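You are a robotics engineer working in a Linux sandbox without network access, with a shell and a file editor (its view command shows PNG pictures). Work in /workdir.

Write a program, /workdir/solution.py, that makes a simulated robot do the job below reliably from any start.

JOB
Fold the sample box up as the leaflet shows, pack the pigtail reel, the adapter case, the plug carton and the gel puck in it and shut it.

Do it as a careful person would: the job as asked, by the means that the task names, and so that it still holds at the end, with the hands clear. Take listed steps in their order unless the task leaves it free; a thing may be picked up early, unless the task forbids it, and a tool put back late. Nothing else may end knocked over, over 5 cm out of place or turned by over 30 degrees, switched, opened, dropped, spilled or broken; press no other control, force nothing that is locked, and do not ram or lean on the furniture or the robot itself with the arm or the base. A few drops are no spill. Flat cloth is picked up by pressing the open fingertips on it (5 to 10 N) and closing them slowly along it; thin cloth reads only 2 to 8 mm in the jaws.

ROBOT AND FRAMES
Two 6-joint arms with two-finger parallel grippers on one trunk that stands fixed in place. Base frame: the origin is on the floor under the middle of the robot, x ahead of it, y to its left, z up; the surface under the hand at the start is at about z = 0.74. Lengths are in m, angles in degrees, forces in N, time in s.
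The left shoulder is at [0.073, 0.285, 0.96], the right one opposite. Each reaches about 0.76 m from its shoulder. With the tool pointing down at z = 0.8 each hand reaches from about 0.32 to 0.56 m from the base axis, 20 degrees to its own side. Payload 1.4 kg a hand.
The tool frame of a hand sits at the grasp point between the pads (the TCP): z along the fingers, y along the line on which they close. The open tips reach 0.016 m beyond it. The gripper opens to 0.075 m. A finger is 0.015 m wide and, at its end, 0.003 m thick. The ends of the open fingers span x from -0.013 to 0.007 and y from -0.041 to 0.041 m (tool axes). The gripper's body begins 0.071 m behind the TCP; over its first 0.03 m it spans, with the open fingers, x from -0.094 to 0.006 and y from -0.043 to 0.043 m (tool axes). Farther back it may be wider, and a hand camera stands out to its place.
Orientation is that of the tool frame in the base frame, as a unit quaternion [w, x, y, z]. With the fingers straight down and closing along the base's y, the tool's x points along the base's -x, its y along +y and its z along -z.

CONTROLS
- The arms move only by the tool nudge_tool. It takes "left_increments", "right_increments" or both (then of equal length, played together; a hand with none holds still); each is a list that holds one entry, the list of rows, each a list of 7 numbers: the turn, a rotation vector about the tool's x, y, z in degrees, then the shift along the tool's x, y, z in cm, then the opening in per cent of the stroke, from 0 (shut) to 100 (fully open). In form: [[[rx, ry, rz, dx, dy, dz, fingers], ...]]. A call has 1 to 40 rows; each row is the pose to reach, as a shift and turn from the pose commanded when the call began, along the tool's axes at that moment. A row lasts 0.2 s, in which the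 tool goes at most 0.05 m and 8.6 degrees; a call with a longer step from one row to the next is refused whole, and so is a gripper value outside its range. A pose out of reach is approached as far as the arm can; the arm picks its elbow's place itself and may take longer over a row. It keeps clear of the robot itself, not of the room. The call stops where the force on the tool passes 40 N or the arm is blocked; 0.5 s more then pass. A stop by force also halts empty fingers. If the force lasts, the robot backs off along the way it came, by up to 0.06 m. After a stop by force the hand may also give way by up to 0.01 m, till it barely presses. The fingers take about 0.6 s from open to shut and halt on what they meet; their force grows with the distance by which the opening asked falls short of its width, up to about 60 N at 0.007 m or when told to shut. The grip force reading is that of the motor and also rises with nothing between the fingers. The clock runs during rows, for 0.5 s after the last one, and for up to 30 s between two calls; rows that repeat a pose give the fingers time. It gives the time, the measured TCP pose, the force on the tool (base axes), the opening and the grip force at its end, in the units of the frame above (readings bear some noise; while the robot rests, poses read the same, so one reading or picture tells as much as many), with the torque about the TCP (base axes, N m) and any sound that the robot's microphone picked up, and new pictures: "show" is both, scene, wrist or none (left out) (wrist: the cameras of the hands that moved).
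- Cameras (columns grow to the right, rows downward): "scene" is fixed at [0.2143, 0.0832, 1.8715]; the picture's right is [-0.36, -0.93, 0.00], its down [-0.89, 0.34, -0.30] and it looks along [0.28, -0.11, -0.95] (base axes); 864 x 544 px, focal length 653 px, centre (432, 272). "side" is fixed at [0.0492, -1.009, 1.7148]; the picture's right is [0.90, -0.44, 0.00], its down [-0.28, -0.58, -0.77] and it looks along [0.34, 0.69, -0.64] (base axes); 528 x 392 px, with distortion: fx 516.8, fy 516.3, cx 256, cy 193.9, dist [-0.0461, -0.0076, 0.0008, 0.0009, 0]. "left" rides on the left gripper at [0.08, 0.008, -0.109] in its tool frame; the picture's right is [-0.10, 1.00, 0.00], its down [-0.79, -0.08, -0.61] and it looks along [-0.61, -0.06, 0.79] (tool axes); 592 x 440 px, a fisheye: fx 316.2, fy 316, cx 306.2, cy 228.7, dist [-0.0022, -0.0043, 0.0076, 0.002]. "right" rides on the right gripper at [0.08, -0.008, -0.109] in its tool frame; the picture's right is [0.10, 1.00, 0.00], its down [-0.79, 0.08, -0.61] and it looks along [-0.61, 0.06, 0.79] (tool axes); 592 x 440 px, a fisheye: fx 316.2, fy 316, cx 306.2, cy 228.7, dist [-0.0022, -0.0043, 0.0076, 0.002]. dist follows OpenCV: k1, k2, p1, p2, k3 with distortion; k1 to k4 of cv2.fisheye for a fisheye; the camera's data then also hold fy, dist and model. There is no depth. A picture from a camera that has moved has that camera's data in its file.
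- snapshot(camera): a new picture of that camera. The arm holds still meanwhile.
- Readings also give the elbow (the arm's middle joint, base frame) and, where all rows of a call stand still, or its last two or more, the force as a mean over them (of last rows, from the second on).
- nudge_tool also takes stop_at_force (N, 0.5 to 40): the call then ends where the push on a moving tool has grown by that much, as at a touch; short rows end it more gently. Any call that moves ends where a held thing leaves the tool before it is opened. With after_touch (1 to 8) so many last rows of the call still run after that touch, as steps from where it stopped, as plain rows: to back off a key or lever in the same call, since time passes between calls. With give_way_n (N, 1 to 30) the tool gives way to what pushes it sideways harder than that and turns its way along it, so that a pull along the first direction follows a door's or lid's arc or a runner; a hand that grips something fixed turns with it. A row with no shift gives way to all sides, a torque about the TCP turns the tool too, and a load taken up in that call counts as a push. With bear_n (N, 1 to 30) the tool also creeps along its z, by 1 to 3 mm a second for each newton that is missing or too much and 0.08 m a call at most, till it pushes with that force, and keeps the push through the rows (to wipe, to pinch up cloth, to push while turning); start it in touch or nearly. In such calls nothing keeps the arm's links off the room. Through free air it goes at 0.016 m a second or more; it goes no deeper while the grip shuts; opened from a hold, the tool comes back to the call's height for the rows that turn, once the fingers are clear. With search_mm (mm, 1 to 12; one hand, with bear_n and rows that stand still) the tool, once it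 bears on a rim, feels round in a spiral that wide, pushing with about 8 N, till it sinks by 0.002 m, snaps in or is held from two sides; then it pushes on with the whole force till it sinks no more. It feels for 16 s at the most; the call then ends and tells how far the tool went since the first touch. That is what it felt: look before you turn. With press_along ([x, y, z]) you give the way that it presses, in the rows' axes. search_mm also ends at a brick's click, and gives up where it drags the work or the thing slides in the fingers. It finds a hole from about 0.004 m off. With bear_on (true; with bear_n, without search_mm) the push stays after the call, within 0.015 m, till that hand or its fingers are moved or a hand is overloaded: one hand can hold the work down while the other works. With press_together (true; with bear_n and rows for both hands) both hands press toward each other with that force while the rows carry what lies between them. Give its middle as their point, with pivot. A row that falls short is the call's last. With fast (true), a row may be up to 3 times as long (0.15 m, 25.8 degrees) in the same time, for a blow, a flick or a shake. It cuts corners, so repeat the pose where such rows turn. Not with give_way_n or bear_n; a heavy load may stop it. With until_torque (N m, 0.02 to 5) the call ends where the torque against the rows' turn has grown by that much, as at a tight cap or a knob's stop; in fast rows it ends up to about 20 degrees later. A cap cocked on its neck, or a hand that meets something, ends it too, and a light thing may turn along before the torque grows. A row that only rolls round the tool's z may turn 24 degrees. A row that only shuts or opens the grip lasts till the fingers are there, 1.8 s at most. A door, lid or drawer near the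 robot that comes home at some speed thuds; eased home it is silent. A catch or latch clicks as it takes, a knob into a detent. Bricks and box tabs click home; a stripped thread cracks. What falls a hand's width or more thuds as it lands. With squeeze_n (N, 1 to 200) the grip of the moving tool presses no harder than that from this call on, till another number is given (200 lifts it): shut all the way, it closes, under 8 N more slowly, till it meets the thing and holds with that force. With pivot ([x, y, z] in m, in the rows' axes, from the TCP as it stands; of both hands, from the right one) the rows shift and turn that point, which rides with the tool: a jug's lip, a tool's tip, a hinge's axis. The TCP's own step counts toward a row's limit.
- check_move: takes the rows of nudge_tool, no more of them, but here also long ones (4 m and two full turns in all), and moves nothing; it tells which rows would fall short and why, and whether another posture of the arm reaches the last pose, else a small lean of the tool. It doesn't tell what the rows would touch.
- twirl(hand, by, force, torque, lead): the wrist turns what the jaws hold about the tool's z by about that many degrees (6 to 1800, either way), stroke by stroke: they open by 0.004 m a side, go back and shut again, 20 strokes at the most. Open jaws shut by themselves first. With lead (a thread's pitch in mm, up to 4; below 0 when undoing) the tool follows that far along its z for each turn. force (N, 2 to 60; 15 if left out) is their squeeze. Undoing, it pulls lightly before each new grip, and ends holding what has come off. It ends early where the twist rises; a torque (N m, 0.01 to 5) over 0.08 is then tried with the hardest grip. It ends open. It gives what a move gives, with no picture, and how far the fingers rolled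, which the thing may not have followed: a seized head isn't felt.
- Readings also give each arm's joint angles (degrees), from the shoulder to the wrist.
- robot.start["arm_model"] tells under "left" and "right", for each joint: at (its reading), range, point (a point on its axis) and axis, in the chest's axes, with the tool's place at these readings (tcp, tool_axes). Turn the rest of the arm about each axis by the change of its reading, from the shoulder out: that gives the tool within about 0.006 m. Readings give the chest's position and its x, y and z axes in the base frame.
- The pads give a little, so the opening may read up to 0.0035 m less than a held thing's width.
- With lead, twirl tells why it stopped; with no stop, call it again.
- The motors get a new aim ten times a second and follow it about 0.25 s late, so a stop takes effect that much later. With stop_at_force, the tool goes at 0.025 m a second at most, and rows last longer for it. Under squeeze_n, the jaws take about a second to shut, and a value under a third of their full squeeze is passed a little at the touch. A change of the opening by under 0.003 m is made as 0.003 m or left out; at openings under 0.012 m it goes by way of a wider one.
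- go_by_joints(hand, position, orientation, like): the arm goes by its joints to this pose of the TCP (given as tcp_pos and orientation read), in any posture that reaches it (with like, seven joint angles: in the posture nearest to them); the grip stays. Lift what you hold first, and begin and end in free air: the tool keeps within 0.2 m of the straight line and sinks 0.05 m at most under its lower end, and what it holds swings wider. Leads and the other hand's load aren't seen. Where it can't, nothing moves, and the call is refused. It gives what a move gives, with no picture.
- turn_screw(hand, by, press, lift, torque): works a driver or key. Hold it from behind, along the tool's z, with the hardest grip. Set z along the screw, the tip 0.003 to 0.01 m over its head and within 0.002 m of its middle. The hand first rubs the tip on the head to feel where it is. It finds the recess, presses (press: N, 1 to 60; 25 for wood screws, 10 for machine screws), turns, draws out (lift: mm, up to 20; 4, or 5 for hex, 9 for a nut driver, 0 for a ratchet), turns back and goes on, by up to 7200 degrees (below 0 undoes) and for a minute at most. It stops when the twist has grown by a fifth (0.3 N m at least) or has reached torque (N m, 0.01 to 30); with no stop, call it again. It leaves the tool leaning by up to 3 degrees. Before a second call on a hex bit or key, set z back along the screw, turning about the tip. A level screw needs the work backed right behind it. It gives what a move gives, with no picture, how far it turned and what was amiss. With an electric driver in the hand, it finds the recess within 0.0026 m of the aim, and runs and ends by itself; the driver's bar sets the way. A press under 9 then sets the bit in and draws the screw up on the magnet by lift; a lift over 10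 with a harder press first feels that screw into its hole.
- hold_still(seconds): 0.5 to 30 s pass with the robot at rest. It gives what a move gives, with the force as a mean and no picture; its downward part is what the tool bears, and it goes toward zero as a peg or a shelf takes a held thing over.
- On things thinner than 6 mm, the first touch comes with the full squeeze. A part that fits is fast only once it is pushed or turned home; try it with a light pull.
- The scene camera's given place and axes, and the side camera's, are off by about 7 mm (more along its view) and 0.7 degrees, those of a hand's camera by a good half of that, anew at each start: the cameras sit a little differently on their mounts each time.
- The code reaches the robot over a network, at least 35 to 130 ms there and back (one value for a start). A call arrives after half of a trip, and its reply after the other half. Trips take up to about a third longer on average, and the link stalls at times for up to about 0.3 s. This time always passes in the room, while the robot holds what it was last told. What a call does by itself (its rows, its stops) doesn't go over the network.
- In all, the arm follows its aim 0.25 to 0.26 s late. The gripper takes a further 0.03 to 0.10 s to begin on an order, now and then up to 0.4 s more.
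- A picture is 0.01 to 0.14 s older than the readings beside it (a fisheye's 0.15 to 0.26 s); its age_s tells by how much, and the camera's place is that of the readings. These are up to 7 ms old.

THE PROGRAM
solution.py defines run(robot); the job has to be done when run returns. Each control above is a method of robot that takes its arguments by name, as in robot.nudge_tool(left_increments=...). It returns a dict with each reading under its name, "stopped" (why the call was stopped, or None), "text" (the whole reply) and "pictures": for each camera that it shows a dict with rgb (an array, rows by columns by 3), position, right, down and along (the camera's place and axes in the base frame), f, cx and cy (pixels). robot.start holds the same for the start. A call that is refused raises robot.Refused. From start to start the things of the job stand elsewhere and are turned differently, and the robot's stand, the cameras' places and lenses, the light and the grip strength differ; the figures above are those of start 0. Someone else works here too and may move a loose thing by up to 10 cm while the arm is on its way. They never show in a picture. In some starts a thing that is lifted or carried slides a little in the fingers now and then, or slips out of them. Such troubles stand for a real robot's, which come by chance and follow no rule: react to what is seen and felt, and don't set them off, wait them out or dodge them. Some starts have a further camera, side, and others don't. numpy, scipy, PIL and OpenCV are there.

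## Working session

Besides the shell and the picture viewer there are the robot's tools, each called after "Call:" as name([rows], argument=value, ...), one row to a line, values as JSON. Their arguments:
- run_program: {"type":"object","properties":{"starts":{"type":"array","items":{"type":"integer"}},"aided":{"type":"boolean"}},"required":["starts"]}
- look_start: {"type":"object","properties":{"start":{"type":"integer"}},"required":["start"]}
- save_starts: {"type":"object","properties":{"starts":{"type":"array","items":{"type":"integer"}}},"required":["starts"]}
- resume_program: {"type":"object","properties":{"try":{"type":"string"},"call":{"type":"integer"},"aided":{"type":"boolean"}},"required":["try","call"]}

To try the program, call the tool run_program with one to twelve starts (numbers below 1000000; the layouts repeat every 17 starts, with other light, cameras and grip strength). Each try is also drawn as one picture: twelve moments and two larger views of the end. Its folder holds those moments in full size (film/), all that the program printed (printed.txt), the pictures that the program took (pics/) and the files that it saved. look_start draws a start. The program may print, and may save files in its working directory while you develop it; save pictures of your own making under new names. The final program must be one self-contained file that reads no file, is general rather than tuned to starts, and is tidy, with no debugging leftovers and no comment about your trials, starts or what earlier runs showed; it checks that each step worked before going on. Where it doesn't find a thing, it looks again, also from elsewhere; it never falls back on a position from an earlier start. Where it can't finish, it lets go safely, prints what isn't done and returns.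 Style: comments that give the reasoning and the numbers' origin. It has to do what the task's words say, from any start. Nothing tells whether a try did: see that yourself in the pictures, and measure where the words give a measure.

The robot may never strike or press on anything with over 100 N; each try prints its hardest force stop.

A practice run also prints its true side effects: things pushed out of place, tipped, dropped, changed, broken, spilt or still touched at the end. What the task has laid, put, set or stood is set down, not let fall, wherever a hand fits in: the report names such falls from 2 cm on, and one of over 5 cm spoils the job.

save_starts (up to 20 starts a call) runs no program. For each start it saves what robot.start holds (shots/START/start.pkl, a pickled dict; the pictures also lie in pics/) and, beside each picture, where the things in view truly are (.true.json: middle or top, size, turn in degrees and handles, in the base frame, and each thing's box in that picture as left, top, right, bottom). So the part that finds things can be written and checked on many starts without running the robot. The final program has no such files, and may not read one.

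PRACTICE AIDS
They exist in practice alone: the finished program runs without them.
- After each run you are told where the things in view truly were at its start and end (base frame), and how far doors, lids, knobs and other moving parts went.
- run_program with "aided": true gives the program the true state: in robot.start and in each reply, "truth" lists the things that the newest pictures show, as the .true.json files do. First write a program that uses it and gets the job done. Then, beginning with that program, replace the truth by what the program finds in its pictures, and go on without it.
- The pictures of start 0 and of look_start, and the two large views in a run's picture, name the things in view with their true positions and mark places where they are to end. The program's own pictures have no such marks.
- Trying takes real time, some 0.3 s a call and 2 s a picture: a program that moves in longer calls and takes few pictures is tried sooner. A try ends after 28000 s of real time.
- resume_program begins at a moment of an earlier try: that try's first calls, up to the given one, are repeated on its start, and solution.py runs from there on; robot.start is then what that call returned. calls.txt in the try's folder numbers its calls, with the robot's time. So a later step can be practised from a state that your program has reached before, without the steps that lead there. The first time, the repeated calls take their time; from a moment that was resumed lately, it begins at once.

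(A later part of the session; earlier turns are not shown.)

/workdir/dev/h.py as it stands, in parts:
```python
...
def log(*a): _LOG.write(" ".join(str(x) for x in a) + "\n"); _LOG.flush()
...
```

```bash
cd /workdir && ./summ 5 24
```

```text
## 077_start3 lid_shut call 961 t=1324
 [22] [22] gel puck has moved: [0.726, -0.225, 0.749] 164.0 0 err [7. 3.] r tip[161 294  55] miss[-4 -3  2][0 0 1] g67.9/0 F[-
clear_table [95] !! anchor [ 0.1 -0.1  1.7 -1.5  0.3  0. ]: box 0.395 -0.033 1 y-95 t0 e[-5 -2 -1]3 
sides_up [316] near 30rr crease_over go
sides_up [319] near 31rr crease_over go
sides_up [320] near 31rr unhand go
ears_in [377] >>>>> While folding the front wall up: the left hand hasn't got the card.
front_curled [469] >>>>> While rolling the front wall over: the inner wall doesn't get past the ears.
front_curled [528] near 33mr squeeze go
front_curled [530] near 29mr seat_tabs go
front_curled [541] near 33mr squeeze go
front_curled [543] near 31mr seat_tabs go
front_curled [554] near 33mr squeeze go
front_curled [556] near 31mr seat_tabs go
front_curled [556] >>>>> While rolling the front wall over: the tabs haven't clicked into their slots.
front_curled [621] >>>>> While rolling the front wall over: the inner wall doesn't get past the ears.
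front_curled [683] near 32mr squeeze go
front_curled [697] near 32mr squeeze go
front_curled [703] !! anchor [-0.5  1.6 -0.  -0.4 -0.5 -0.6]: box 0.388 0.017 1 y178 t0 e[ 0  8 -1]2 front=90/90 top=76/82 inner=103/98 S+=89/89 E+-=90/90 S-=89/89
## 077_start4 lid_shut call 856 t=1246
clear_table [163] !! anchor [-0.1  1.8 -0.8  0.2  0.1 -0.3]: box 0.360 -0.079 1 y-93 t0 e[10  9 -1]-3 
clear_table [164] !! anchor [-0.1  1.7 -0.9  0.7  0.   0. ]: box 0.360 -0.079 1 y-93 t0 e[10  9 -1]-3 
lay_out [170] !! anchor [-0.1  1.8 -1.   0.9 -0.1  0. ]: box 0.360 -0.079 1 y-93 t0 e[10 -5 -1]-1 
sides_up [309] near 31rr crease_over go
sides_up [312] near 31rr crease_over go
sides_up [313] near 35rr unhand go
sides_up [333] !! anchor [ 0.2  1.7  0.  -0.3  0.1 -0.3]: box 0.350 -0.063 1 y-93 t0 e[ 8 -7 -1]-1 
sides_up [335] !! anchor [ 0.1  1.7 -0.1 -0.4 -0.1  0.3]: box 0.350 -0.063 1 y-93 t0 e[ 8 -7 -1]-1 
sides_up [336] !! anchor [ 0.1  1.7 -0.1 -0.4 -0.1  0.3]: box 0.350 -0.063 1 y-93 t0 e[ 8 -7 -1]-1 
sides_up [341] !! anchor [ 0.1  1.7 -0.1 -0.4 -0.1  0.3]: box 0.350 -0.063 1 y-93 t0 e[10 -5 -1]-1 
sides_up [393] !! None ["right hand out of reach, approached as far as the arm can: row 4 (row 4: the arm would meet the robot's body; short by 0.004 m and 0.0
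sides_up [405] !! anchor [ 0.1  1.1  0.  -0.   0.2  0.5]: box 0.350 -0.064 1 y-93 t0 e[10 -3 -1]-1 
ears_in [441] !! anchor [ 0.3  1.6 -0.1 -0.5  0.1  0.6]: box 0.381 0.023 80 y-178 t16 e[ 13   9 -80]-1 front=1/0
ears_in [449] !! anchor [ 0.4  1.7 -0.4 -0.5  0.3  0.2]: box 0.378 0.036 1 y-179 t0 e[18  0 -1]-0 front=50/55 top=1/0 E+-=81/84 E--=82/82
ears_in [450] !! anchor [ 0.3  1.7 -0.4 -0.5  0.3  0.1]: box 0.378 0.036 1 y-179 t0 e[18  0 -1]-0 
front_up [474] !! anchor [ 0.4  1.7 -0.7 -0.5  0.4  0.2]: box 0.375 0.037 1 y-179 t0 e[14 -3 -1]-1 front=46/45 top=46/54 inner=2/0
front_up [475] !! anchor [ 0.4  1.7 -0.7 -0.5  0.4  0.2]: box 0.375 0.037 1 y-179 t0 e[14 -3 -1]-1 
front_curled [521] !! anchor [-1.2  2.5 -0.4 -0.7 -0.9 -1.1]: box 0.375 0.037 1 y-180 t0 e[12 -5 -1]-0 front=89/90 top=81/82 inner=98/98 S+=89/89 E+-=90/90 S-=89/8
front_curled [523] !! anchor [-0.1  2.4 -0.3 -0.8 -0.8  0.1]: box 0.375 0.037 1 y-180 t0 e[12 -5 -1]-0 
front_curled [524] !! anchor [-0.1  2.4 -0.3 -0.8 -0.8  0.1]: box 0.375 0.037 1 y-180 t0 e[12 -5 -1]-0 
edges_in [695] >>>>> While packing: stopped in row 8 (right hand): the held thing left the tool; the commanded pose is now the measured
edges_in [720] >>>>> While packing: stopped in row 9 (right hand): the held thing left the tool; the commanded pose is now the measured
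edges_in [743] >>>>> While packing: stopped in row 28 (right hand): the held thing left the tool; the commanded pose is now the measure
## 077_start5 front_curled call 427 t=588
front_curled [469] near 35mr squeeze go
front_curled [482] near 35mr squeeze go
front_curled [495] near 34mr squeeze go
front_curled [496] >>>>> While rolling the front wall over: the tabs haven't clicked into their slots.
front_curled [556] near 32mr squeeze go
front_curled [570] near 33mr squeeze go
front_curled [584] near 33mr squeeze go
front_curled [586] >>>>> While rolling the front wall over: the tabs haven't clicked into their slots.
front_curled [604] >>>>> While rolling the front wall over: the box isn't as it was last seen.
front_curled [616] >>>>> While rolling the front wall over: the box isn't as it was last seen.
front_curled [625] <run_path>.Trouble: rolling the front wall over hasn't worked
## 077_start6 lid_shut call 716 t=1040
sides_up [345] !! anchor [-0.3  1.6 -0.1 -0.1 -0.1 -0.3]: box 0.375 -0.023 1 y-91 t0 e[ 0 -3 -1]-0 
## 077_start9 lid_shut call 724 t=1004
```

```bash
cd /workdir; cat > rl <<'E'
#!/bin/bash
# rl RUN [lines]: the roll's log
awk '/mark ears_in/,/mark front_rolled/' /workdir/runs/$1/log.txt | grep "held:\|roll\|squeezed\|dragged\|survey\|>>>\|click" | grep -v "held thing" | sed -E 's/box [0-9. -]+ y-?[0-9]+ t0 //; s/ e\[[^]]*\]-?[0-9]+//; s/ miss\[[^]]*\]\[[^]]*\]//; s/(=-?[0-9]+)\/-?[0-9]+/\1/g; s/ E[-+]+=[0-9]+//g; s/box [0-9. -]+ y-?[0-9]+//' | cut -c1-110 | head -${2:-30}
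E
chmod +x rl; ./rl 077_start5 26; echo; ./rl 077_start3 48
```

```text
[399] held: l tip[  6 -72  32] g2.4/55 F[ 1 -1  2] front=92 top=2 S+=82 S-=81
[406] survey: 316/2 266/1 295/0 front=51 top=1 S+=82
[419] held: l tip[   0 -103   37] g2.6/28 F[0 0 5] front=53 top=78 inner=6
[426] survey: 310/3 301/1 284/0 front=46 top=44 inner=2
[440] roll 66: l tip[  4 -64  52] g74.7/1 F[ 0 -5  0] front=82
[442] roll 66: l tip[  2 -77  45] g57.0/15 F[  4 -10   2] front=51 top=78 inner=8
[444] roll 55: l tip[  2 -69  44] g55.8/11 F[ 1 -9  1] front=58 top=82
[446] roll 45: l tip[  1 -64  41] g54.7/10 F[ 1 -5  3] front=65 top=85
[449] roll 33: l tip[  1 -64  30] g49.3/1 F[ 0 -1  0] front=59 top=51 inner=40 S+=85 S-=83
[451] roll 23: l tip[  2 -71  19] g45.4/16 F[ 1 -4  4] front=52 top=47 inner=65
[453] roll 13: l tip[  2 -69  18] g44.8/23 F[ 2 -4  7] front=60 top=43 inner=70
[455] roll 4: l tip[  3 -66  17] g44.8/24 F[ 1 -5  7] front=68 inner=71
[457] roll -2: l tip[  3 -61  18] g44.8/23 F[ 2 -4  3] front=78 top=37
[462] squeezed: l tip[  2 -67  17] g41.9/29 F[ 3 -2  2] front=72 top=16 inner=97
[464] dragged -8: l tip[  2 -69  14] g41.9/29 F[ 3 -2  8] front=74 top=21 S+=86 S-=88
[466] dragged -14: l tip[  3 -70  12] g41.9/28 F[ 2 -3 11] top=26 S-=90
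[468] dragged -19: l tip[  3 -71  10] g41.8/29 F[ 3 -4 14] front=77 top=29 inner=98 S+=90
[470] dragged -24: l tip[  3 -72   9] g41.8/28 F[ 1 -4 18] top=32
[475] squeezed: l tip[  2 -65  12] g40.0/33 F[ 2 -2  0]  t1 front=76 top=10 inner=110 S+=88 S-=88
[477] dragged -8: l tip[  2 -67   7] g39.8/33 F[ 2 -2  4] front=79 top=15 S+=89 S-=89
[479] dragged -14: l tip[  3 -69   5] g39.8/33 F[ 1 -4  7] front=80 top=19
[481] dragged -19: l tip[  2 -68   5] g40.2/34 F[ 6 -8 13] front=84 S+=87 S-=87
[483] dragged -24: l tip[  3 -67   6] g40.6/33 F[ 6 -8 18] front=87 inner=108 S-=85
[488] squeezed: l tip[  2 -61  12] g37.9/49 F[ 3 -1  1]  t2 front=81 top=2 inner=118 back=2 S-=87
[490] dragged -8: l tip[  1 -63   5] g37.0/54 F[ 4 -5  4]  t1 front=84 top=5 back=1
[492] dragged -14: l tip[  0 -62  13] g37.0/54 F[ 6 -9 11]  t5 inner=122 back=5

>>>>> While folding the front wall up: the left hand hasn't got the card.
[388] survey: 309/3 264/1 297/1 S+=85 S-=76
[408] held: l tip[  6 -74  36] g2.3/52 F[ 0 -2  4] front=91 top=2 S+=83
[415] survey: 302/5 261/2 289/1 front=50 top=1 S+=83
[428] held: l tip[  -2 -104   41] g2.5/27 F[ 0 -1  7] front=54 top=76 inner=6 S+=82
[435] survey: 358/6 204/3 289/1 front=45 top=43 inner=2
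[452] roll 66: l tip[  3 -63  52] g74.7/2 F[ 1 -4  0] front=83 S-=74
[454] roll 66: l tip[  3 -65  67] g54.5/4 F[ 3 -6  6] front=92 top=19 inner=-5
[456] roll 55: l tip[  2 -59  65] g54.7/5 F[ 2 -7  4] top=28 inner=-2
[458] roll 45: l tip[  2 -56  61] g54.7/5 F[ 2 -6  8] top=38 inner=-0
[461] roll 33: l tip[  2 -53  60] g48.8/9 F[ 3 -5 13] front=95 top=43
[463] roll 23: l tip[  2 -50  55] g48.3/24 F[ 3 -4 19] top=50 inner=3 S+=79
[465] roll 13: l tip[  2 -48  51] g48.3/24 F[ 3 -5 20] top=56 inner=7 S-=75
[467] roll 4: l tip[  2 -47  48] g48.1/22 F[ 3 -4 20] inner=10
[469] roll -2: l tip[  2 -47  46] g47.6/25 F[ 2 -4 17] top=60
>>>>> While rolling the front wall over: the inner wall doesn't get past the ears.
[483] survey: 355/4 257/0 273/0 front=55 top=42 inner=-0
[496] roll 66: l tip[  4 -62  51] g75.0/2 F[ 0 -4  1] front=84
[500] roll 66: l tip[  1 -75  38] g53.1/8 F[ 3 -8  2] front=38 top=89 inner=10
[502] roll 55: l tip[  1 -67  39] g54.3/10 F[-1 -5 -3] front=50 top=88
[505] roll 45: l tip[  1 -62  36] g54.3/3 F[-1 -3  0] front=56 top=68 inner=3 S+=81
[508] roll 33: l tip[  1 -63  28] g48.1/46 F[ 0 -1 -1] front=54 top=79 inner=9
[510] roll 23: l tip[  2 -60  24] g48.1/26 F[ 3 -2  6] front=62
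[512] roll 13: l tip[  2 -58  22] g48.1/26 F[ 4 -2  7] front=71 top=80 S-=77
[514] roll 4: l tip[  2 -54  20] g48.1/26 F[ 3 -3  7] front=79 top=80
[516] roll -2: l tip[  2 -52  20] g48.3/27 F[ 2 -3  4] front=84 S+=83 S-=81
[521] squeezed: l tip[  1 -56  20] g48.1/32 F[ 3 -1  2] front=81
[523] dragged -8: l tip[  1 -54  17] g48.1/31 F[2 0 9] front=87 top=80 S+=86 S-=84
[525] dragged -14: l tip[  1 -53  15] g48.1/31 F[ 1 -1 12] front=91 inner=12 S+=88 S-=89
[527] dragged -19: l tip[  1 -56  13] g47.4/28 F[ 5 -4 15] top=70 inner=29 S-=92
[529] dragged -24: l tip[  2 -60  12] g44.6/28 F[ 3 -2 19] top=46 inner=61
[534] squeezed: l tip[  1 -67  15] g41.2/47 F[ 4 -2  0] front=70 top=17 inner=96 S+=86 S-=84
[536] dragged -8: l tip[  1 -69  13] g41.2/47 F[ 2 -3  6] front=74 S-=87
[538] dragged -14: l tip[  1 -71  11] g40.9/46 F[ 3 -3 11] top=24 S-=90
[540] dragged -19: l tip[  1 -72  10] g40.9/47 F[ 4 -5 13] front=77 top=28
[542] dragged -24: l tip[  1 -71  10] g40.9/47 F[ 7 -9 19] front=81 top=24 inner=99 S-=87
[547] squeezed: l tip[  1 -68  16] g41.2/50 F[ 1 -2 -1] front=70 top=17 inner=95 S-=84
[549] dragged -8: l tip[  1 -68  14] g41.2/50 F[ 1 -3  7] front=74 S-=86
[551] dragged -14: l tip[  1 -70  12] g41.2/50 F[ 3 -3 10] top=23 S-=89
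[553] dragged -19: l tip[  1 -72  10] g41.2/50 F[ 3 -5 14] front=77 top=28
[555] dragged -24: l tip[  1 -72  10] g40.9/50 F[ 8 -9 18] front=80 top=25 inner=99 S-=88
>>>>> While rolling the front wall over: the tabs haven't clicked into their slots.
[570] survey: 351/7 245/1 259/4 front=56 top=34 inner=57 S-=76
[604] roll 66: l tip[  4 -63  53] g74.7/1 F[ 0 -5  0] front=82 inner=52
[606] roll 66: l tip[  2 -67  45] g55.4/1 F[ 1 -3  1] front=86 S-=77
[608] roll 55: l tip[  0 -63  47] g55.4/1 F[ 0 -4 -1] front=85
[610] roll 45: l tip[  0 -59  40] g55.4/0 F[ 0 -2  0] front=86
[612] roll 33: l tip[  0 -57  39] g49.9/0 F[ 0 -3  4] front=92 top=28 inner=61
```

```bash
cd /workdir && ls && wc -l src/*.py dev/h.py && cat mk && ls runs 2>/dev/null | tail -5
```

```text
G.py
L.py
__pycache__
dev
dry.py
dryx.py
geo.py
ld.py
lg
lgf
lgs
log.txt
lr
mk
mont.py
pics
resume.txt
rl
runs
shots
solution.py
src
src_old
start0
summ
t.py
t1.py
t10.py
t11.py
t12.py
t13.py
t14.py
t15.py
t16.py
t17.py
t18.py
t19.py
t2.py
t20.py
t21.py
t22.py
t3.pkl
t3.py
t4.py
t5.py
t6.py
t7.py
t8.py
t9.py
v.py
va.py
   151 src/a_geom.py
   510 src/b_vision.py
   358 src/c_robot.py
   199 src/d_items.py
   807 src/e_fold.py
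   127 src/f_main.py
   104 dev/h.py
  2256 total
#!/bin/bash
cd /workdir; cat src/[a-f]_*.py dev/h.py ${1:+dev/$1.py} > solution.py; python3 -m py_compile solution.py
077_start3
077_start4
077_start5
077_start6
077_start9
```

```bash
cd /workdir && cat src/e_fold.py | sed -n 1,420p
```

```text
# ---------------------------------------------------------------- pinching, holding and creasing

SET = 0.59  # a crease that is held bent for some seconds keeps this share of the angle
YIELD = 1.3  # N m per m of crease: the torque at which the card sets, from the wrist's readings
SIDE_OF = {"left": -1, "right": 1}  # the sign of the box's x at each hand's side, with the lid away from the robot

# Where the box is worked on, chosen from the arms' reach.
# With the lid away it lies at the first of two places, or as far towards the second as the leaflet's stand demands.
LID_AWAY = on_table(0.39, -0.035, -92), on_table(0.37, -0.07, -96)
LID_RIGHT = on_table(0.39, 0.03, 180)
LID_RAISED = on_table(0.43, 0.04, 183)
PACKING = on_table(0.41, 0.02, 232)


def spring(panel, angle, rest=0):
    """The torque that holds a crease at this angle. A new one yields at 14 degrees, an old one where it was bent to."""
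    _, _, axis, outline = PANELS[panel]
    return YIELD * np.ptp(outline @ axis[:2]) * np.clip((angle - rest) / max(14, rest / SET - rest), 0, 1)


def press(rig, hand, point, force, lean=25):
    """Holds the box down at a point of it with the shut fingers, which lean out of the other hand's way."""
    def target(option, height=0.0):
        pitch, flip = option
        z = turn(-pitch * Y) @ (-UP * cos(lean) - SIDE[hand] * Y * sin(lean))
        return tool(z, flip * X, apply(rig.estimate.box(), [*point, CARD + 0.001 + height]))

    way = easiest(hand, [(pitch, flip) for pitch in range(-10, 31, 5) for flip in (-1, 1)],
                  lambda o: [target(o), target(o, 0.04)], lambda o: abs(o[0]) / 5)
    park(rig, OTHER[hand])
    travel(rig, hand, target(way, 0.03), 0)
    home_in(rig, hand, lambda: target(way, 0.03), 0.006)
    rig.go(hand, Leg(target(way), step=0.007), Leg(target(way), push=-force * UP))


def let_up(rig, hand):
    rig.go(hand, Leg(rig.arms[hand].aimed_pose()))
    park(rig, hand)


def plan_pinch(hand, places, point, into, leans=range(-40, 41, 5)):
    """The grip on a panel, in the flat blank's frame, that the hand can keep through these places of it.

    The fingertips lie at `point`; the fingers run along `into`, leaning in the card's plane as little as may be."""
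    def grip(option):
        z = turn(option[0] * UP) @ into
        return tool(z, option[1] * np.cross(UP, z), np.array([*point, CARD / 2][:3]))

    options = [(lean, flip) for lean in leans for flip in (-1, 1)]
    return grip(easiest(hand, options, lambda o: [P @ grip(o) for P in places], lambda o: abs(o[0]) / 8))


def check_card(rig, hand):
    """The jaws read about 2 mm on one layer of card and 9 mm on the rolled front wall."""
    if not 0.0008 < rig.arms[hand].gap_read < 0.013:
        raise Trouble(f"the {hand} hand hasn't got the card")


def shut_on_card(rig, hand, leg):
    rig.go(hand, leg._replace(gap=0, wait=5), squeeze_n=200)
    rig.note("pinched", hand)
    check_card(rig, hand)


def pinch(rig, hand, panel, G, depth, gap=0.04, ahead=0):
    """Takes a standing panel over its edge; the hand may come turned `ahead` degrees into the fold."""
    def taken():
        return rig.place_of(panel, {panel: rig.angle(panel) + ahead}) @ G

    def astride(back=0.0):
        return shift(apply(rig.place_of(panel) @ G, TIP) - apply(taken(), TIP)) @ taken() @ shift(-back * UP)

    travel(rig, hand, astride(depth + 0.018), gap)
    home_in(rig, hand, lambda: astride(depth + 0.012), 0.003)
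    rig.go(hand, Leg(astride(), step=0.01))
    shut_on_card(rig, hand, Leg(taken(), step=0.006))
    rig.estimate.expect(panel, rig.angle(panel) + ahead, 4)


def follow_grip(rig, hand, panel, G):
    """The box slides with a pinch, so the hand's pose tells where it has got to."""
    check_card(rig, hand)
    T, grip = rig.arms[hand].pose(), frames(rig.estimate.angles())[panel] @ G
    B = on_table(0, 0, yaw_of(T @ inv(grip)))
    rig.estimate.put_box(shift(apply(T, TIP) - apply(B @ grip, TIP)) @ B, 6, 4)


def unhand(rig, hand, depth, gap=0.03):
    T = rig.arms[hand].aimed_pose()
    rig.go(hand, Leg(T, gap, wait=2), Leg(T @ shift(-(depth + 0.02) * UP), step=0.015), sliding=True)


def turning(T, place, crease, torque, down):
    """The leg to T that presses down and turns with this torque about a crease, whose panel is at `place`."""
    axis, push = place[:3, :3] @ PANELS[crease][2], -down * UP
    torque -= np.cross(apply(T, TIP) - apply(place, PANELS[crease][1]), push) @ axis
    return Leg(T, push=push, twist=torque * axis)


def bending(rig, G, crease, span=np.inf, panel=None):
    """Legs that hold a pinched panel with a crease at an angle.

    Where no other hand holds the box, the table takes the torque `span` from the crease, so the hand presses down."""
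    def leg(angle, torque):
        T = rig.place_of(panel or crease, {crease: angle}) @ G
        return turning(T, rig.place_of(crease, {crease: angle}), crease, torque, 2.5 + torque / span)

    return leg


def crease_over(rig, hand, crease, top, leg, back_to=None, **options):
    """Folds a crease to `top` with leg(angle, torque), waits for the card to set and follows it back."""
    before, rest = rig.rests.get(crease, 0), SET * top
    rig.go(hand, *[leg(a, spring(crease, a, before)) for a in np.arange(top, rig.angle(crease), -5)[::-1]],
           leg(top, spring(crease, top, rest)), **options)
    rig.call("hold_still", seconds=4)
    rig.note("held", hand)
    rig.go(hand, *[leg(a, spring(crease, a, rest)) for a in np.linspace(top, rest if back_to is None else back_to, 12)],
           **options)
    rig.rests[crease] = rest
    rig.estimate.expect(crease, rest if back_to is None else back_to, 5)


# ---------------------------------------------------------------- moving the box

def is_at(rig, goal):
    D = inv(goal) @ rig.estimate.box()
    return np.linalg.norm(D[:2, 3]) < 0.018 and abs(yaw_of(D)) < 4.5


# The middles of the ears and wings: a push on so small a panel meets the mat's friction right under the finger.
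SPOTS = [np.array([s * x, y, CARD]) for s in (-1, 1) for x, y in ((0.113, -0.098), (0.113, 0.096), (0.103, 0.2))]


def way_to(rig, goal):
    return [between(rig.estimate.box(), goal, t) for t in np.linspace(0, 1, 8)]


def stand_gap(rig, places, enough=0.015):
    """How near the flat blank comes to the leaflet's stand at these places."""
    rim = np.vstack([apply(B, RIM[1])[:, :2] for B in places])
    return min(enough, rig.stand.query(rim)[0].min())


def next_stroke(rig, goal):
    """A turn of over 60 degrees, or one that would brush the stand, is made about the blank's middle, off the stand."""
    yaw = yaw_of(rig.estimate.box())
    swing = wrap(yaw_of(goal) - yaw)
    if abs(swing) < 12 or abs(swing) < 60 and stand_gap(rig, way_to(rig, goal)[1:]) > 0.005:
        return goal
    yaw += swing / np.ceil(abs(swing) / 60)
    options = [on_table(0.42, y, yaw) @ shift(-0.063 * Y) for y in (-0.1, -0.115, -0.13, -0.145)]
    return max(options, key=lambda B: stand_gap(rig, way_to(rig, B)[1:]))


def slide_blank(rig, goal):
    """Draws the flat blank towards goal with both hands: fingers grip card (0.8) better than the mat does (0.5)."""
    def touching(hand, hold, B, height=0.001):
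        spot, pitch = hold
        place = apply(B, spot + height * UP)
        outward = unit((place - shoulder(hand)) * [1, 1, 0])
        return tool(outward * sin(pitch) - UP * cos(pitch) - 0.25 * SIDE[hand] * Y, -X - 0.3 * outward, place)

    def merit(hand, hold):
        return min(12, ease(hand, [touching(hand, hold, B, h) for B in ends for h in (0, 0.03)])) - abs(hold[1]) / 6

    def worth(pair):
        """The hands need 0.14 m beside each other."""
        apart = min((B[:3, :3] @ (pair["left"][0] - pair["right"][0]))[1] for B in ends)
        return min(merit(hand, pair[hand]) for hand in HANDS) + 10 * apart - 1000 * max(0, 0.14 - apart)

    goal = next_stroke(rig, goal)
    ends = rig.estimate.box(), goal
    lefts, rights = ([max(((spot, pitch) for pitch in range(-10, 50, 4)), key=lambda hold: merit(hand, hold))
                      for spot in SPOTS] for hand in HANDS)
    holds = max(({"left": left, "right": right} for left in lefts for right in rights), key=worth)
    for hand in HANDS:
        travel(rig, hand, touching(hand, holds[hand], rig.estimate.box(), 0.025), 0)
    for hand in HANDS:
        home_in(rig, hand, lambda: touching(hand, holds[hand], rig.estimate.box(), 0.025), 0.005)
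    start, drag = rig.estimate.box(), dict.fromkeys(HANDS, ZERO)
    aims = {hand: touching(hand, holds[hand], start) for hand in HANDS}
    rig.move({hand: [Leg(T, step=0.012), Leg(T, push=-10 * UP, wait=1)] for hand, T in aims.items()})
    # The mat's friction isn't known, so each hand adds to its pull by how far it trails: 0.2 N a millimetre.
    for t in np.r_[np.linspace(0, 1, 1 + steps_between(start, goal, 0.025, 10))[1:], [1] * 3]:
        aims = {hand: touching(hand, holds[hand], between(start, goal, t)) for hand in HANDS}
        rig.move({hand: [Leg(T, push=drag[hand] - 10 * UP, wait=1)] for hand, T in aims.items()})
        lags = {hand: (apply(T, TIP) - apply(rig.arms[hand].pose(), TIP)) * [1, 1, 0] for hand, T in aims.items()}
        if t == 1 and max(map(np.linalg.norm, lags.values())) < 0.005:
            break
        for hand in HANDS:
            drag[hand] = drag[hand] + 200 * lags[hand]
            drag[hand] *= min(1, 7 / np.linalg.norm(drag[hand]))
    rig.note("slid", *HANDS)
    rig.move({hand: [Leg(T, push=-6 * UP), Leg(T), Leg(shift(0.05 * UP) @ T)] for hand, T in aims.items()})
    rig.estimate.put_box(goal, 12, 4)


def take_wall(rig, hand, wall, places):
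    """Pinches the middle of a side or of the rolled front wall, in a way that suits these places of the box."""
    point, into = ((0, -0.098, 0.0049), Y) if wall == "front" else ((0.1115 * wall[1], 0), -wall[1] * X)
    G = plan_pinch(hand, [B @ frames(rig.estimate.angles())[wall] for B in places], point, into)
    pinch(rig, hand, wall, G, 0.025, 0.034)
    return G


def bring(rig, hand, wall, G, goal):
    """Draws the box to goal by a pinched wall."""
    grip = frames(rig.estimate.angles())[wall] @ G
    if not is_at(rig, goal):
        rig.go(hand, *[Leg(shift(0.006 * UP) @ B @ grip, step=0.012) for B in way_to(rig, goal)],
               Leg(goal @ grip, push=-UP, step=0.005))
        follow_grip(rig, hand, wall, G)


def place_box(rig, goal):
    """Brings the box to goal with the first hand that reaches a standing wall all the way."""
    if is_at(rig, goal):
        return
    sides = [("side", s) for s in (-1, 1) if rig.angle(("side", s)) > 55]
    walls = ["front"] if rig.angle("inner") > 85 else sides
    if not walls:
        slide_blank(rig, goal)
        survey(rig)
        return
    holds = [(hand, wall) for hand in HANDS for wall in walls]
    hand, wall = max(holds, key=lambda hold: wall_ease(rig, *hold, goal))
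    park(rig, OTHER[hand])
    G = take_wall(rig, hand, wall, way_to(rig, goal))
    bring(rig, hand, wall, G, goal)
    unhand(rig, hand, 0.025)
    rig.look(hand)


def wall_ease(rig, hand, wall, goal):
    """How easily an upright hand keeps hold of a wall on the box's way to goal."""
    middle, along = (-0.073 * Y, X) if wall == "front" else (0.0915 * wall[1] * X, Y)
    return max(ease(hand, [B @ tool(-UP, flip * along, middle + 0.022 * UP) for B in way_to(rig, goal)])
               for flip in (-1, 1))


# ---------------------------------------------------------------- the leaflet's steps 2 and 3: sides and ears

def ear_height(rig, s):
    return apply(rig.place_of(("ear", s, 1)), [0.1135 * s, 0.115, 0])[2] - TABLE


def raise_ear(rig, hand, force):
    """Gives the far ear a set, so that a finger can get under the flat blank.

    A finger stands on the table, pushes its pad against the ear's bevelled corner and lifts it by friction."""
    s = SIDE_OF[hand]
    ear, gap = ("ear", s, 1), 0.045
    corner, inward = np.array([s * 0.1296, 0.1156, 0.0007]), np.array([-0.89 * s, -0.45, 0])

    def leg(option, offset=ZERO, push=ZERO, angle=0, **more):
        lean, flip = option
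        z = (inward * sin(8) - UP * cos(8)) * cos(lean) + np.cross(UP, inward) * sin(lean)
        x = flip * np.cross(inward * cos(8) + UP * sin(8), z)
        point = finger(-np.sign(np.cross(z, x) @ inward), gap)
        B, F = rig.estimate.box(), frames({ear: angle})[ear]
        return Leg(B @ tool(z, x, apply(F, corner) + offset, point), gap, (B @ F)[:3, :3] @ push, 0.004, at=point,
                   **more)

    def fingertip():
        return apply(inv(rig.estimate.box()) @ rig.arms[hand].pose(), leg(way).at)

    way = easiest(hand, [(lean, flip) for lean in range(-24, 25, 3) for flip in (-1, 1)],
                  lambda o: [leg(o, angle=a).pose for a in (0, 50)], lambda o: abs(o[0]) / 3)
    travel(rig, hand, leg(way, 0.012 * (UP - inward)).pose, gap)
    home_in(rig, hand, lambda: leg(way, 0.012 * (UP - inward)).pose)
    rig.go(hand, leg(way, -0.01 * inward, -5 * UP, wait=2), leg(way, ZERO, 5 * inward - 4 * UP),
           leg(way, ZERO, (force + 1) * inward - 3 * UP, wait=2))
    rig.note("at the edge", hand)
    # The soft arm trails by a varying amount, so the lift goes on until the fingertip is high enough.
    for angles in ((4, 8, 16), (24,), (32,), (40,), (48,), (56,), (64,), (72,)):
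        rig.go(hand, *[leg(way, ZERO, force * inward + 1.5 * UP, a) for a in angles])
        lost = (fingertip() - corner)[0] * -s > 0.016
        if lost or fingertip()[2] > 0.031:
            break
    rig.note(f"lift {force} {angles[-1]} {np.round(1000 * fingertip())}", hand)
    if not lost:
        rig.call("hold_still", seconds=3)
    rig.go(hand, leg(way, -0.03 * inward + 0.02 * lost * UP, ZERO, angles[-1])._replace(step=0.01))
    rig.estimate.box_touched()
    rig.estimate.expect(ear, 20 * (not lost), 8)
    rig.look(hand, each(ear, 0, 50))


def get_under(rig, hand, G, slope):
    """Slips a finger under the raised ear and pinches it, which lifts the side to `slope`."""
    s = SIDE_OF[hand]
    side, ear = ("side", s), ("ear", s, 1)

    def under(back=0.0, up=0.0):
        """With the jaws 0.04 m open, the lower fingertip just clears the table."""
        offset = (back - 0.007 * sin(slope)) * s * X + (up + 0.007 * cos(slope)) * UP
        return shift(rig.estimate.box()[:3, :3] @ offset) @ rig.place_of(side, {side: slope}) @ G

    travel(rig, hand, under(0.04, 0.012), 0.04)
    home_in(rig, hand, lambda: under(0.035, 0.008))
    inward = -s * rig.estimate.box()[:3, 0]
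    rig.go(hand, Leg(under(0.03), push=-2 * UP, step=0.004), Leg(under(), push=3 * inward - UP, step=0.005))
    rig.note("under", hand)
    rig.estimate.expect(ear, 0, 5)
    shut_on_card(rig, hand, bending(rig, G, side, 0.16, ear)(slope, spring(side, slope)))
    rig.estimate.expect(side, slope, 4)


def fold_side(rig, hand):
    """The side is turned by its far ear, whose crease is stiff that way, as far as the wrist goes."""
    s = SIDE_OF[hand]
    side, ear, slope, top = ("side", s), ("ear", s, 1), 35, 132
    place_box(rig, rig.lid_away)
    G = plan_pinch(hand, [rig.place_of(side, {side: a}) for a in (slope, 90, top)], (0.1135 * s, 0.103), -s * X)
    if rig.angle(side) > slope:
        pinch(rig, hand, ear, G, 0.021)
    else:
        press(rig, OTHER[hand], (-0.04 * s, 0.03), 18)
        for force in (8, 11, 13):
            if ear_height(rig, s) < 0.009:
                raise_ear(rig, hand, force)
        if ear_height(rig, s) < 0.009:
            raise Trouble("the ear won't come off the table")
        get_under(rig, hand, G, slope)
        let_up(rig, OTHER[hand])
    crease_over(rig, hand, side, top, bending(rig, G, side, 0.16, ear))
    follow_grip(rig, hand, ear, G)
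    rig.estimate.expect(ear, 8, 8)
    unhand(rig, hand, 0.021, 0.04)


def lay_over(rig, hand):
    """Presses the side farther over with a fingertip, so that it comes to stand upright by itself.

    On a side that leans out, the ears stand too high for the front wall to roll over them. Each push starts
    from where the finger has got to; one that ran ahead of the soft arm would slide down and lose its lever.
    From 135 degrees on the ears meet the flat walls and are bent back, so it goes only a little farther."""
    def leg(angle, force=0.0, clear=0.0):
        P = rig.place_of(side, {side: angle})
        T = tool(turn(-10 * Y) @ -UP, -X, apply(P, [0.1265 * s, 0, -0.003 - clear]))
        return Leg(T, 0, force * P[:3, 2], 0.01)

    def reached():
        """The fingertip trails the card's middle by 2 mm, which is 3 degrees."""
        x, _, z = apply(inv(rig.estimate.box()) @ rig.arms[hand].pose(), TIP)
        return np.degrees(np.arctan2(z - CARD / 2, s * x - 0.0915)) + 3

    s = SIDE_OF[hand]
    side, force, top = ("side", s), 3, 143
    travel(rig, hand, leg(rig.angle(side), clear=0.02).pose, 0)
    home_in(rig, hand, lambda: leg(rig.angle(side), clear=0.016).pose, 0.003)
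    angle = rig.angle(side)
    while angle < top and force < 12:
        rig.go(hand, leg(min(top + 6, angle + 12), force))
        before, angle = angle, reached()
        force += angle < before + 5
    rig.call("hold_still", seconds=4)
    rig.note(f"over {angle:.0f} {force}", hand)
    # Straight up, since the edge slips past a finger that follows it back, which then drags the side outward.
    rig.go(hand, leg(angle), Leg(shift(0.055 * UP) @ leg(angle).pose, step=0.008))
    rig.estimate.expect(side, max(rig.angle(side), SET * angle), 5)
    rig.estimate.box_touched()
    rig.look(hand, each(side, 65, 105), *[each(("ear", s, end), -40, 20) for end in (-1, 1)])
    rig.note("laid over", hand)


def fold_ear(rig, hand, end):
    """At the near ear the wrist can't roll all the way, so the hand comes already turned into the fold.

    It leans towards the crease, which keeps it 3 cm off the hand that holds the box down.
    An ear that springs back to less than 80 degrees stands out over the next wall's crease and jams it."""
    s, top = SIDE_OF[hand], 141
    ear = ("ear", s, end)
    ahead = max(0, 40 - rig.angle(ear)) * (end < 0)
    G = plan_pinch(hand, [rig.place_of(ear, {ear: a}) for a in np.linspace(rig.angle(ear) + ahead, top, 6)],
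                   (0.1135 * s, 0.105 * end), end * Y * sin(15) - s * X * cos(15), range(-9, 10, 3))
    pinch(rig, hand, ear, G, 0.021, 0.05, ahead)
    crease_over(rig, hand, ear, top, bending(rig, G, ear))
    check_card(rig, hand)
    rig.estimate.box_touched()
    unhand(rig, hand, 0.021)
    rig.look(hand)


def fold_ears(rig, hand):
    """The side lifts the box against the hand that holds it down, so that one presses lightly until the ears' turn."""
    s = SIDE_OF[hand]
    place_box(rig, rig.lid_away)
    press(rig, OTHER[hand], (-0.04 * s, 0), 9, 29)
    for _ in range(2):
        if rig.angle(("side", s)) < 81 and max(rig.angle(("ear", s, end)) for end in (-1, 1)) < 55:
            lay_over(rig, hand)
    rig.go(OTHER[hand], Leg(rig.arms[OTHER[hand]].aimed_pose(), push=-16 * UP))
    for end in (1, -1):
        if rig.angle(("ear", s, end)) < 70:
            fold_ear(rig, hand, end)
    let_up(rig, OTHER[hand])


# ---------------------------------------------------------------- steps 4 and 5: the front wall

def take_front(rig, G):
    """The right hand tilts the box on the lid's end, so that the left one can take the flat front wall."""
    def tilted(angle):
        return rig.estimate.box() @ about(0.3 * Y, -angle * X)

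    held = take_wall(rig, "right", ("side", 1), [tilted(0), tilted(15)])
    grip = frames(rig.estimate.angles())["side", 1] @ held
    rig.go("right", *[Leg(tilted(a) @ grip) for a in (3, 7, 11, 15)])
    try:
        T = rig.arms["right"].pose() @ inv(grip) @ frames(rig.estimate.angles())["front"] @ G
        travel(rig, "left", T @ shift(-0.085 * UP), 0.06)
        check_card(rig, "right")
        rig.go("left", Leg(T, step=0.015))
        shut_on_card(rig, "left", Leg(T))
    except Trouble:
        let_go(rig, ["left"])
```

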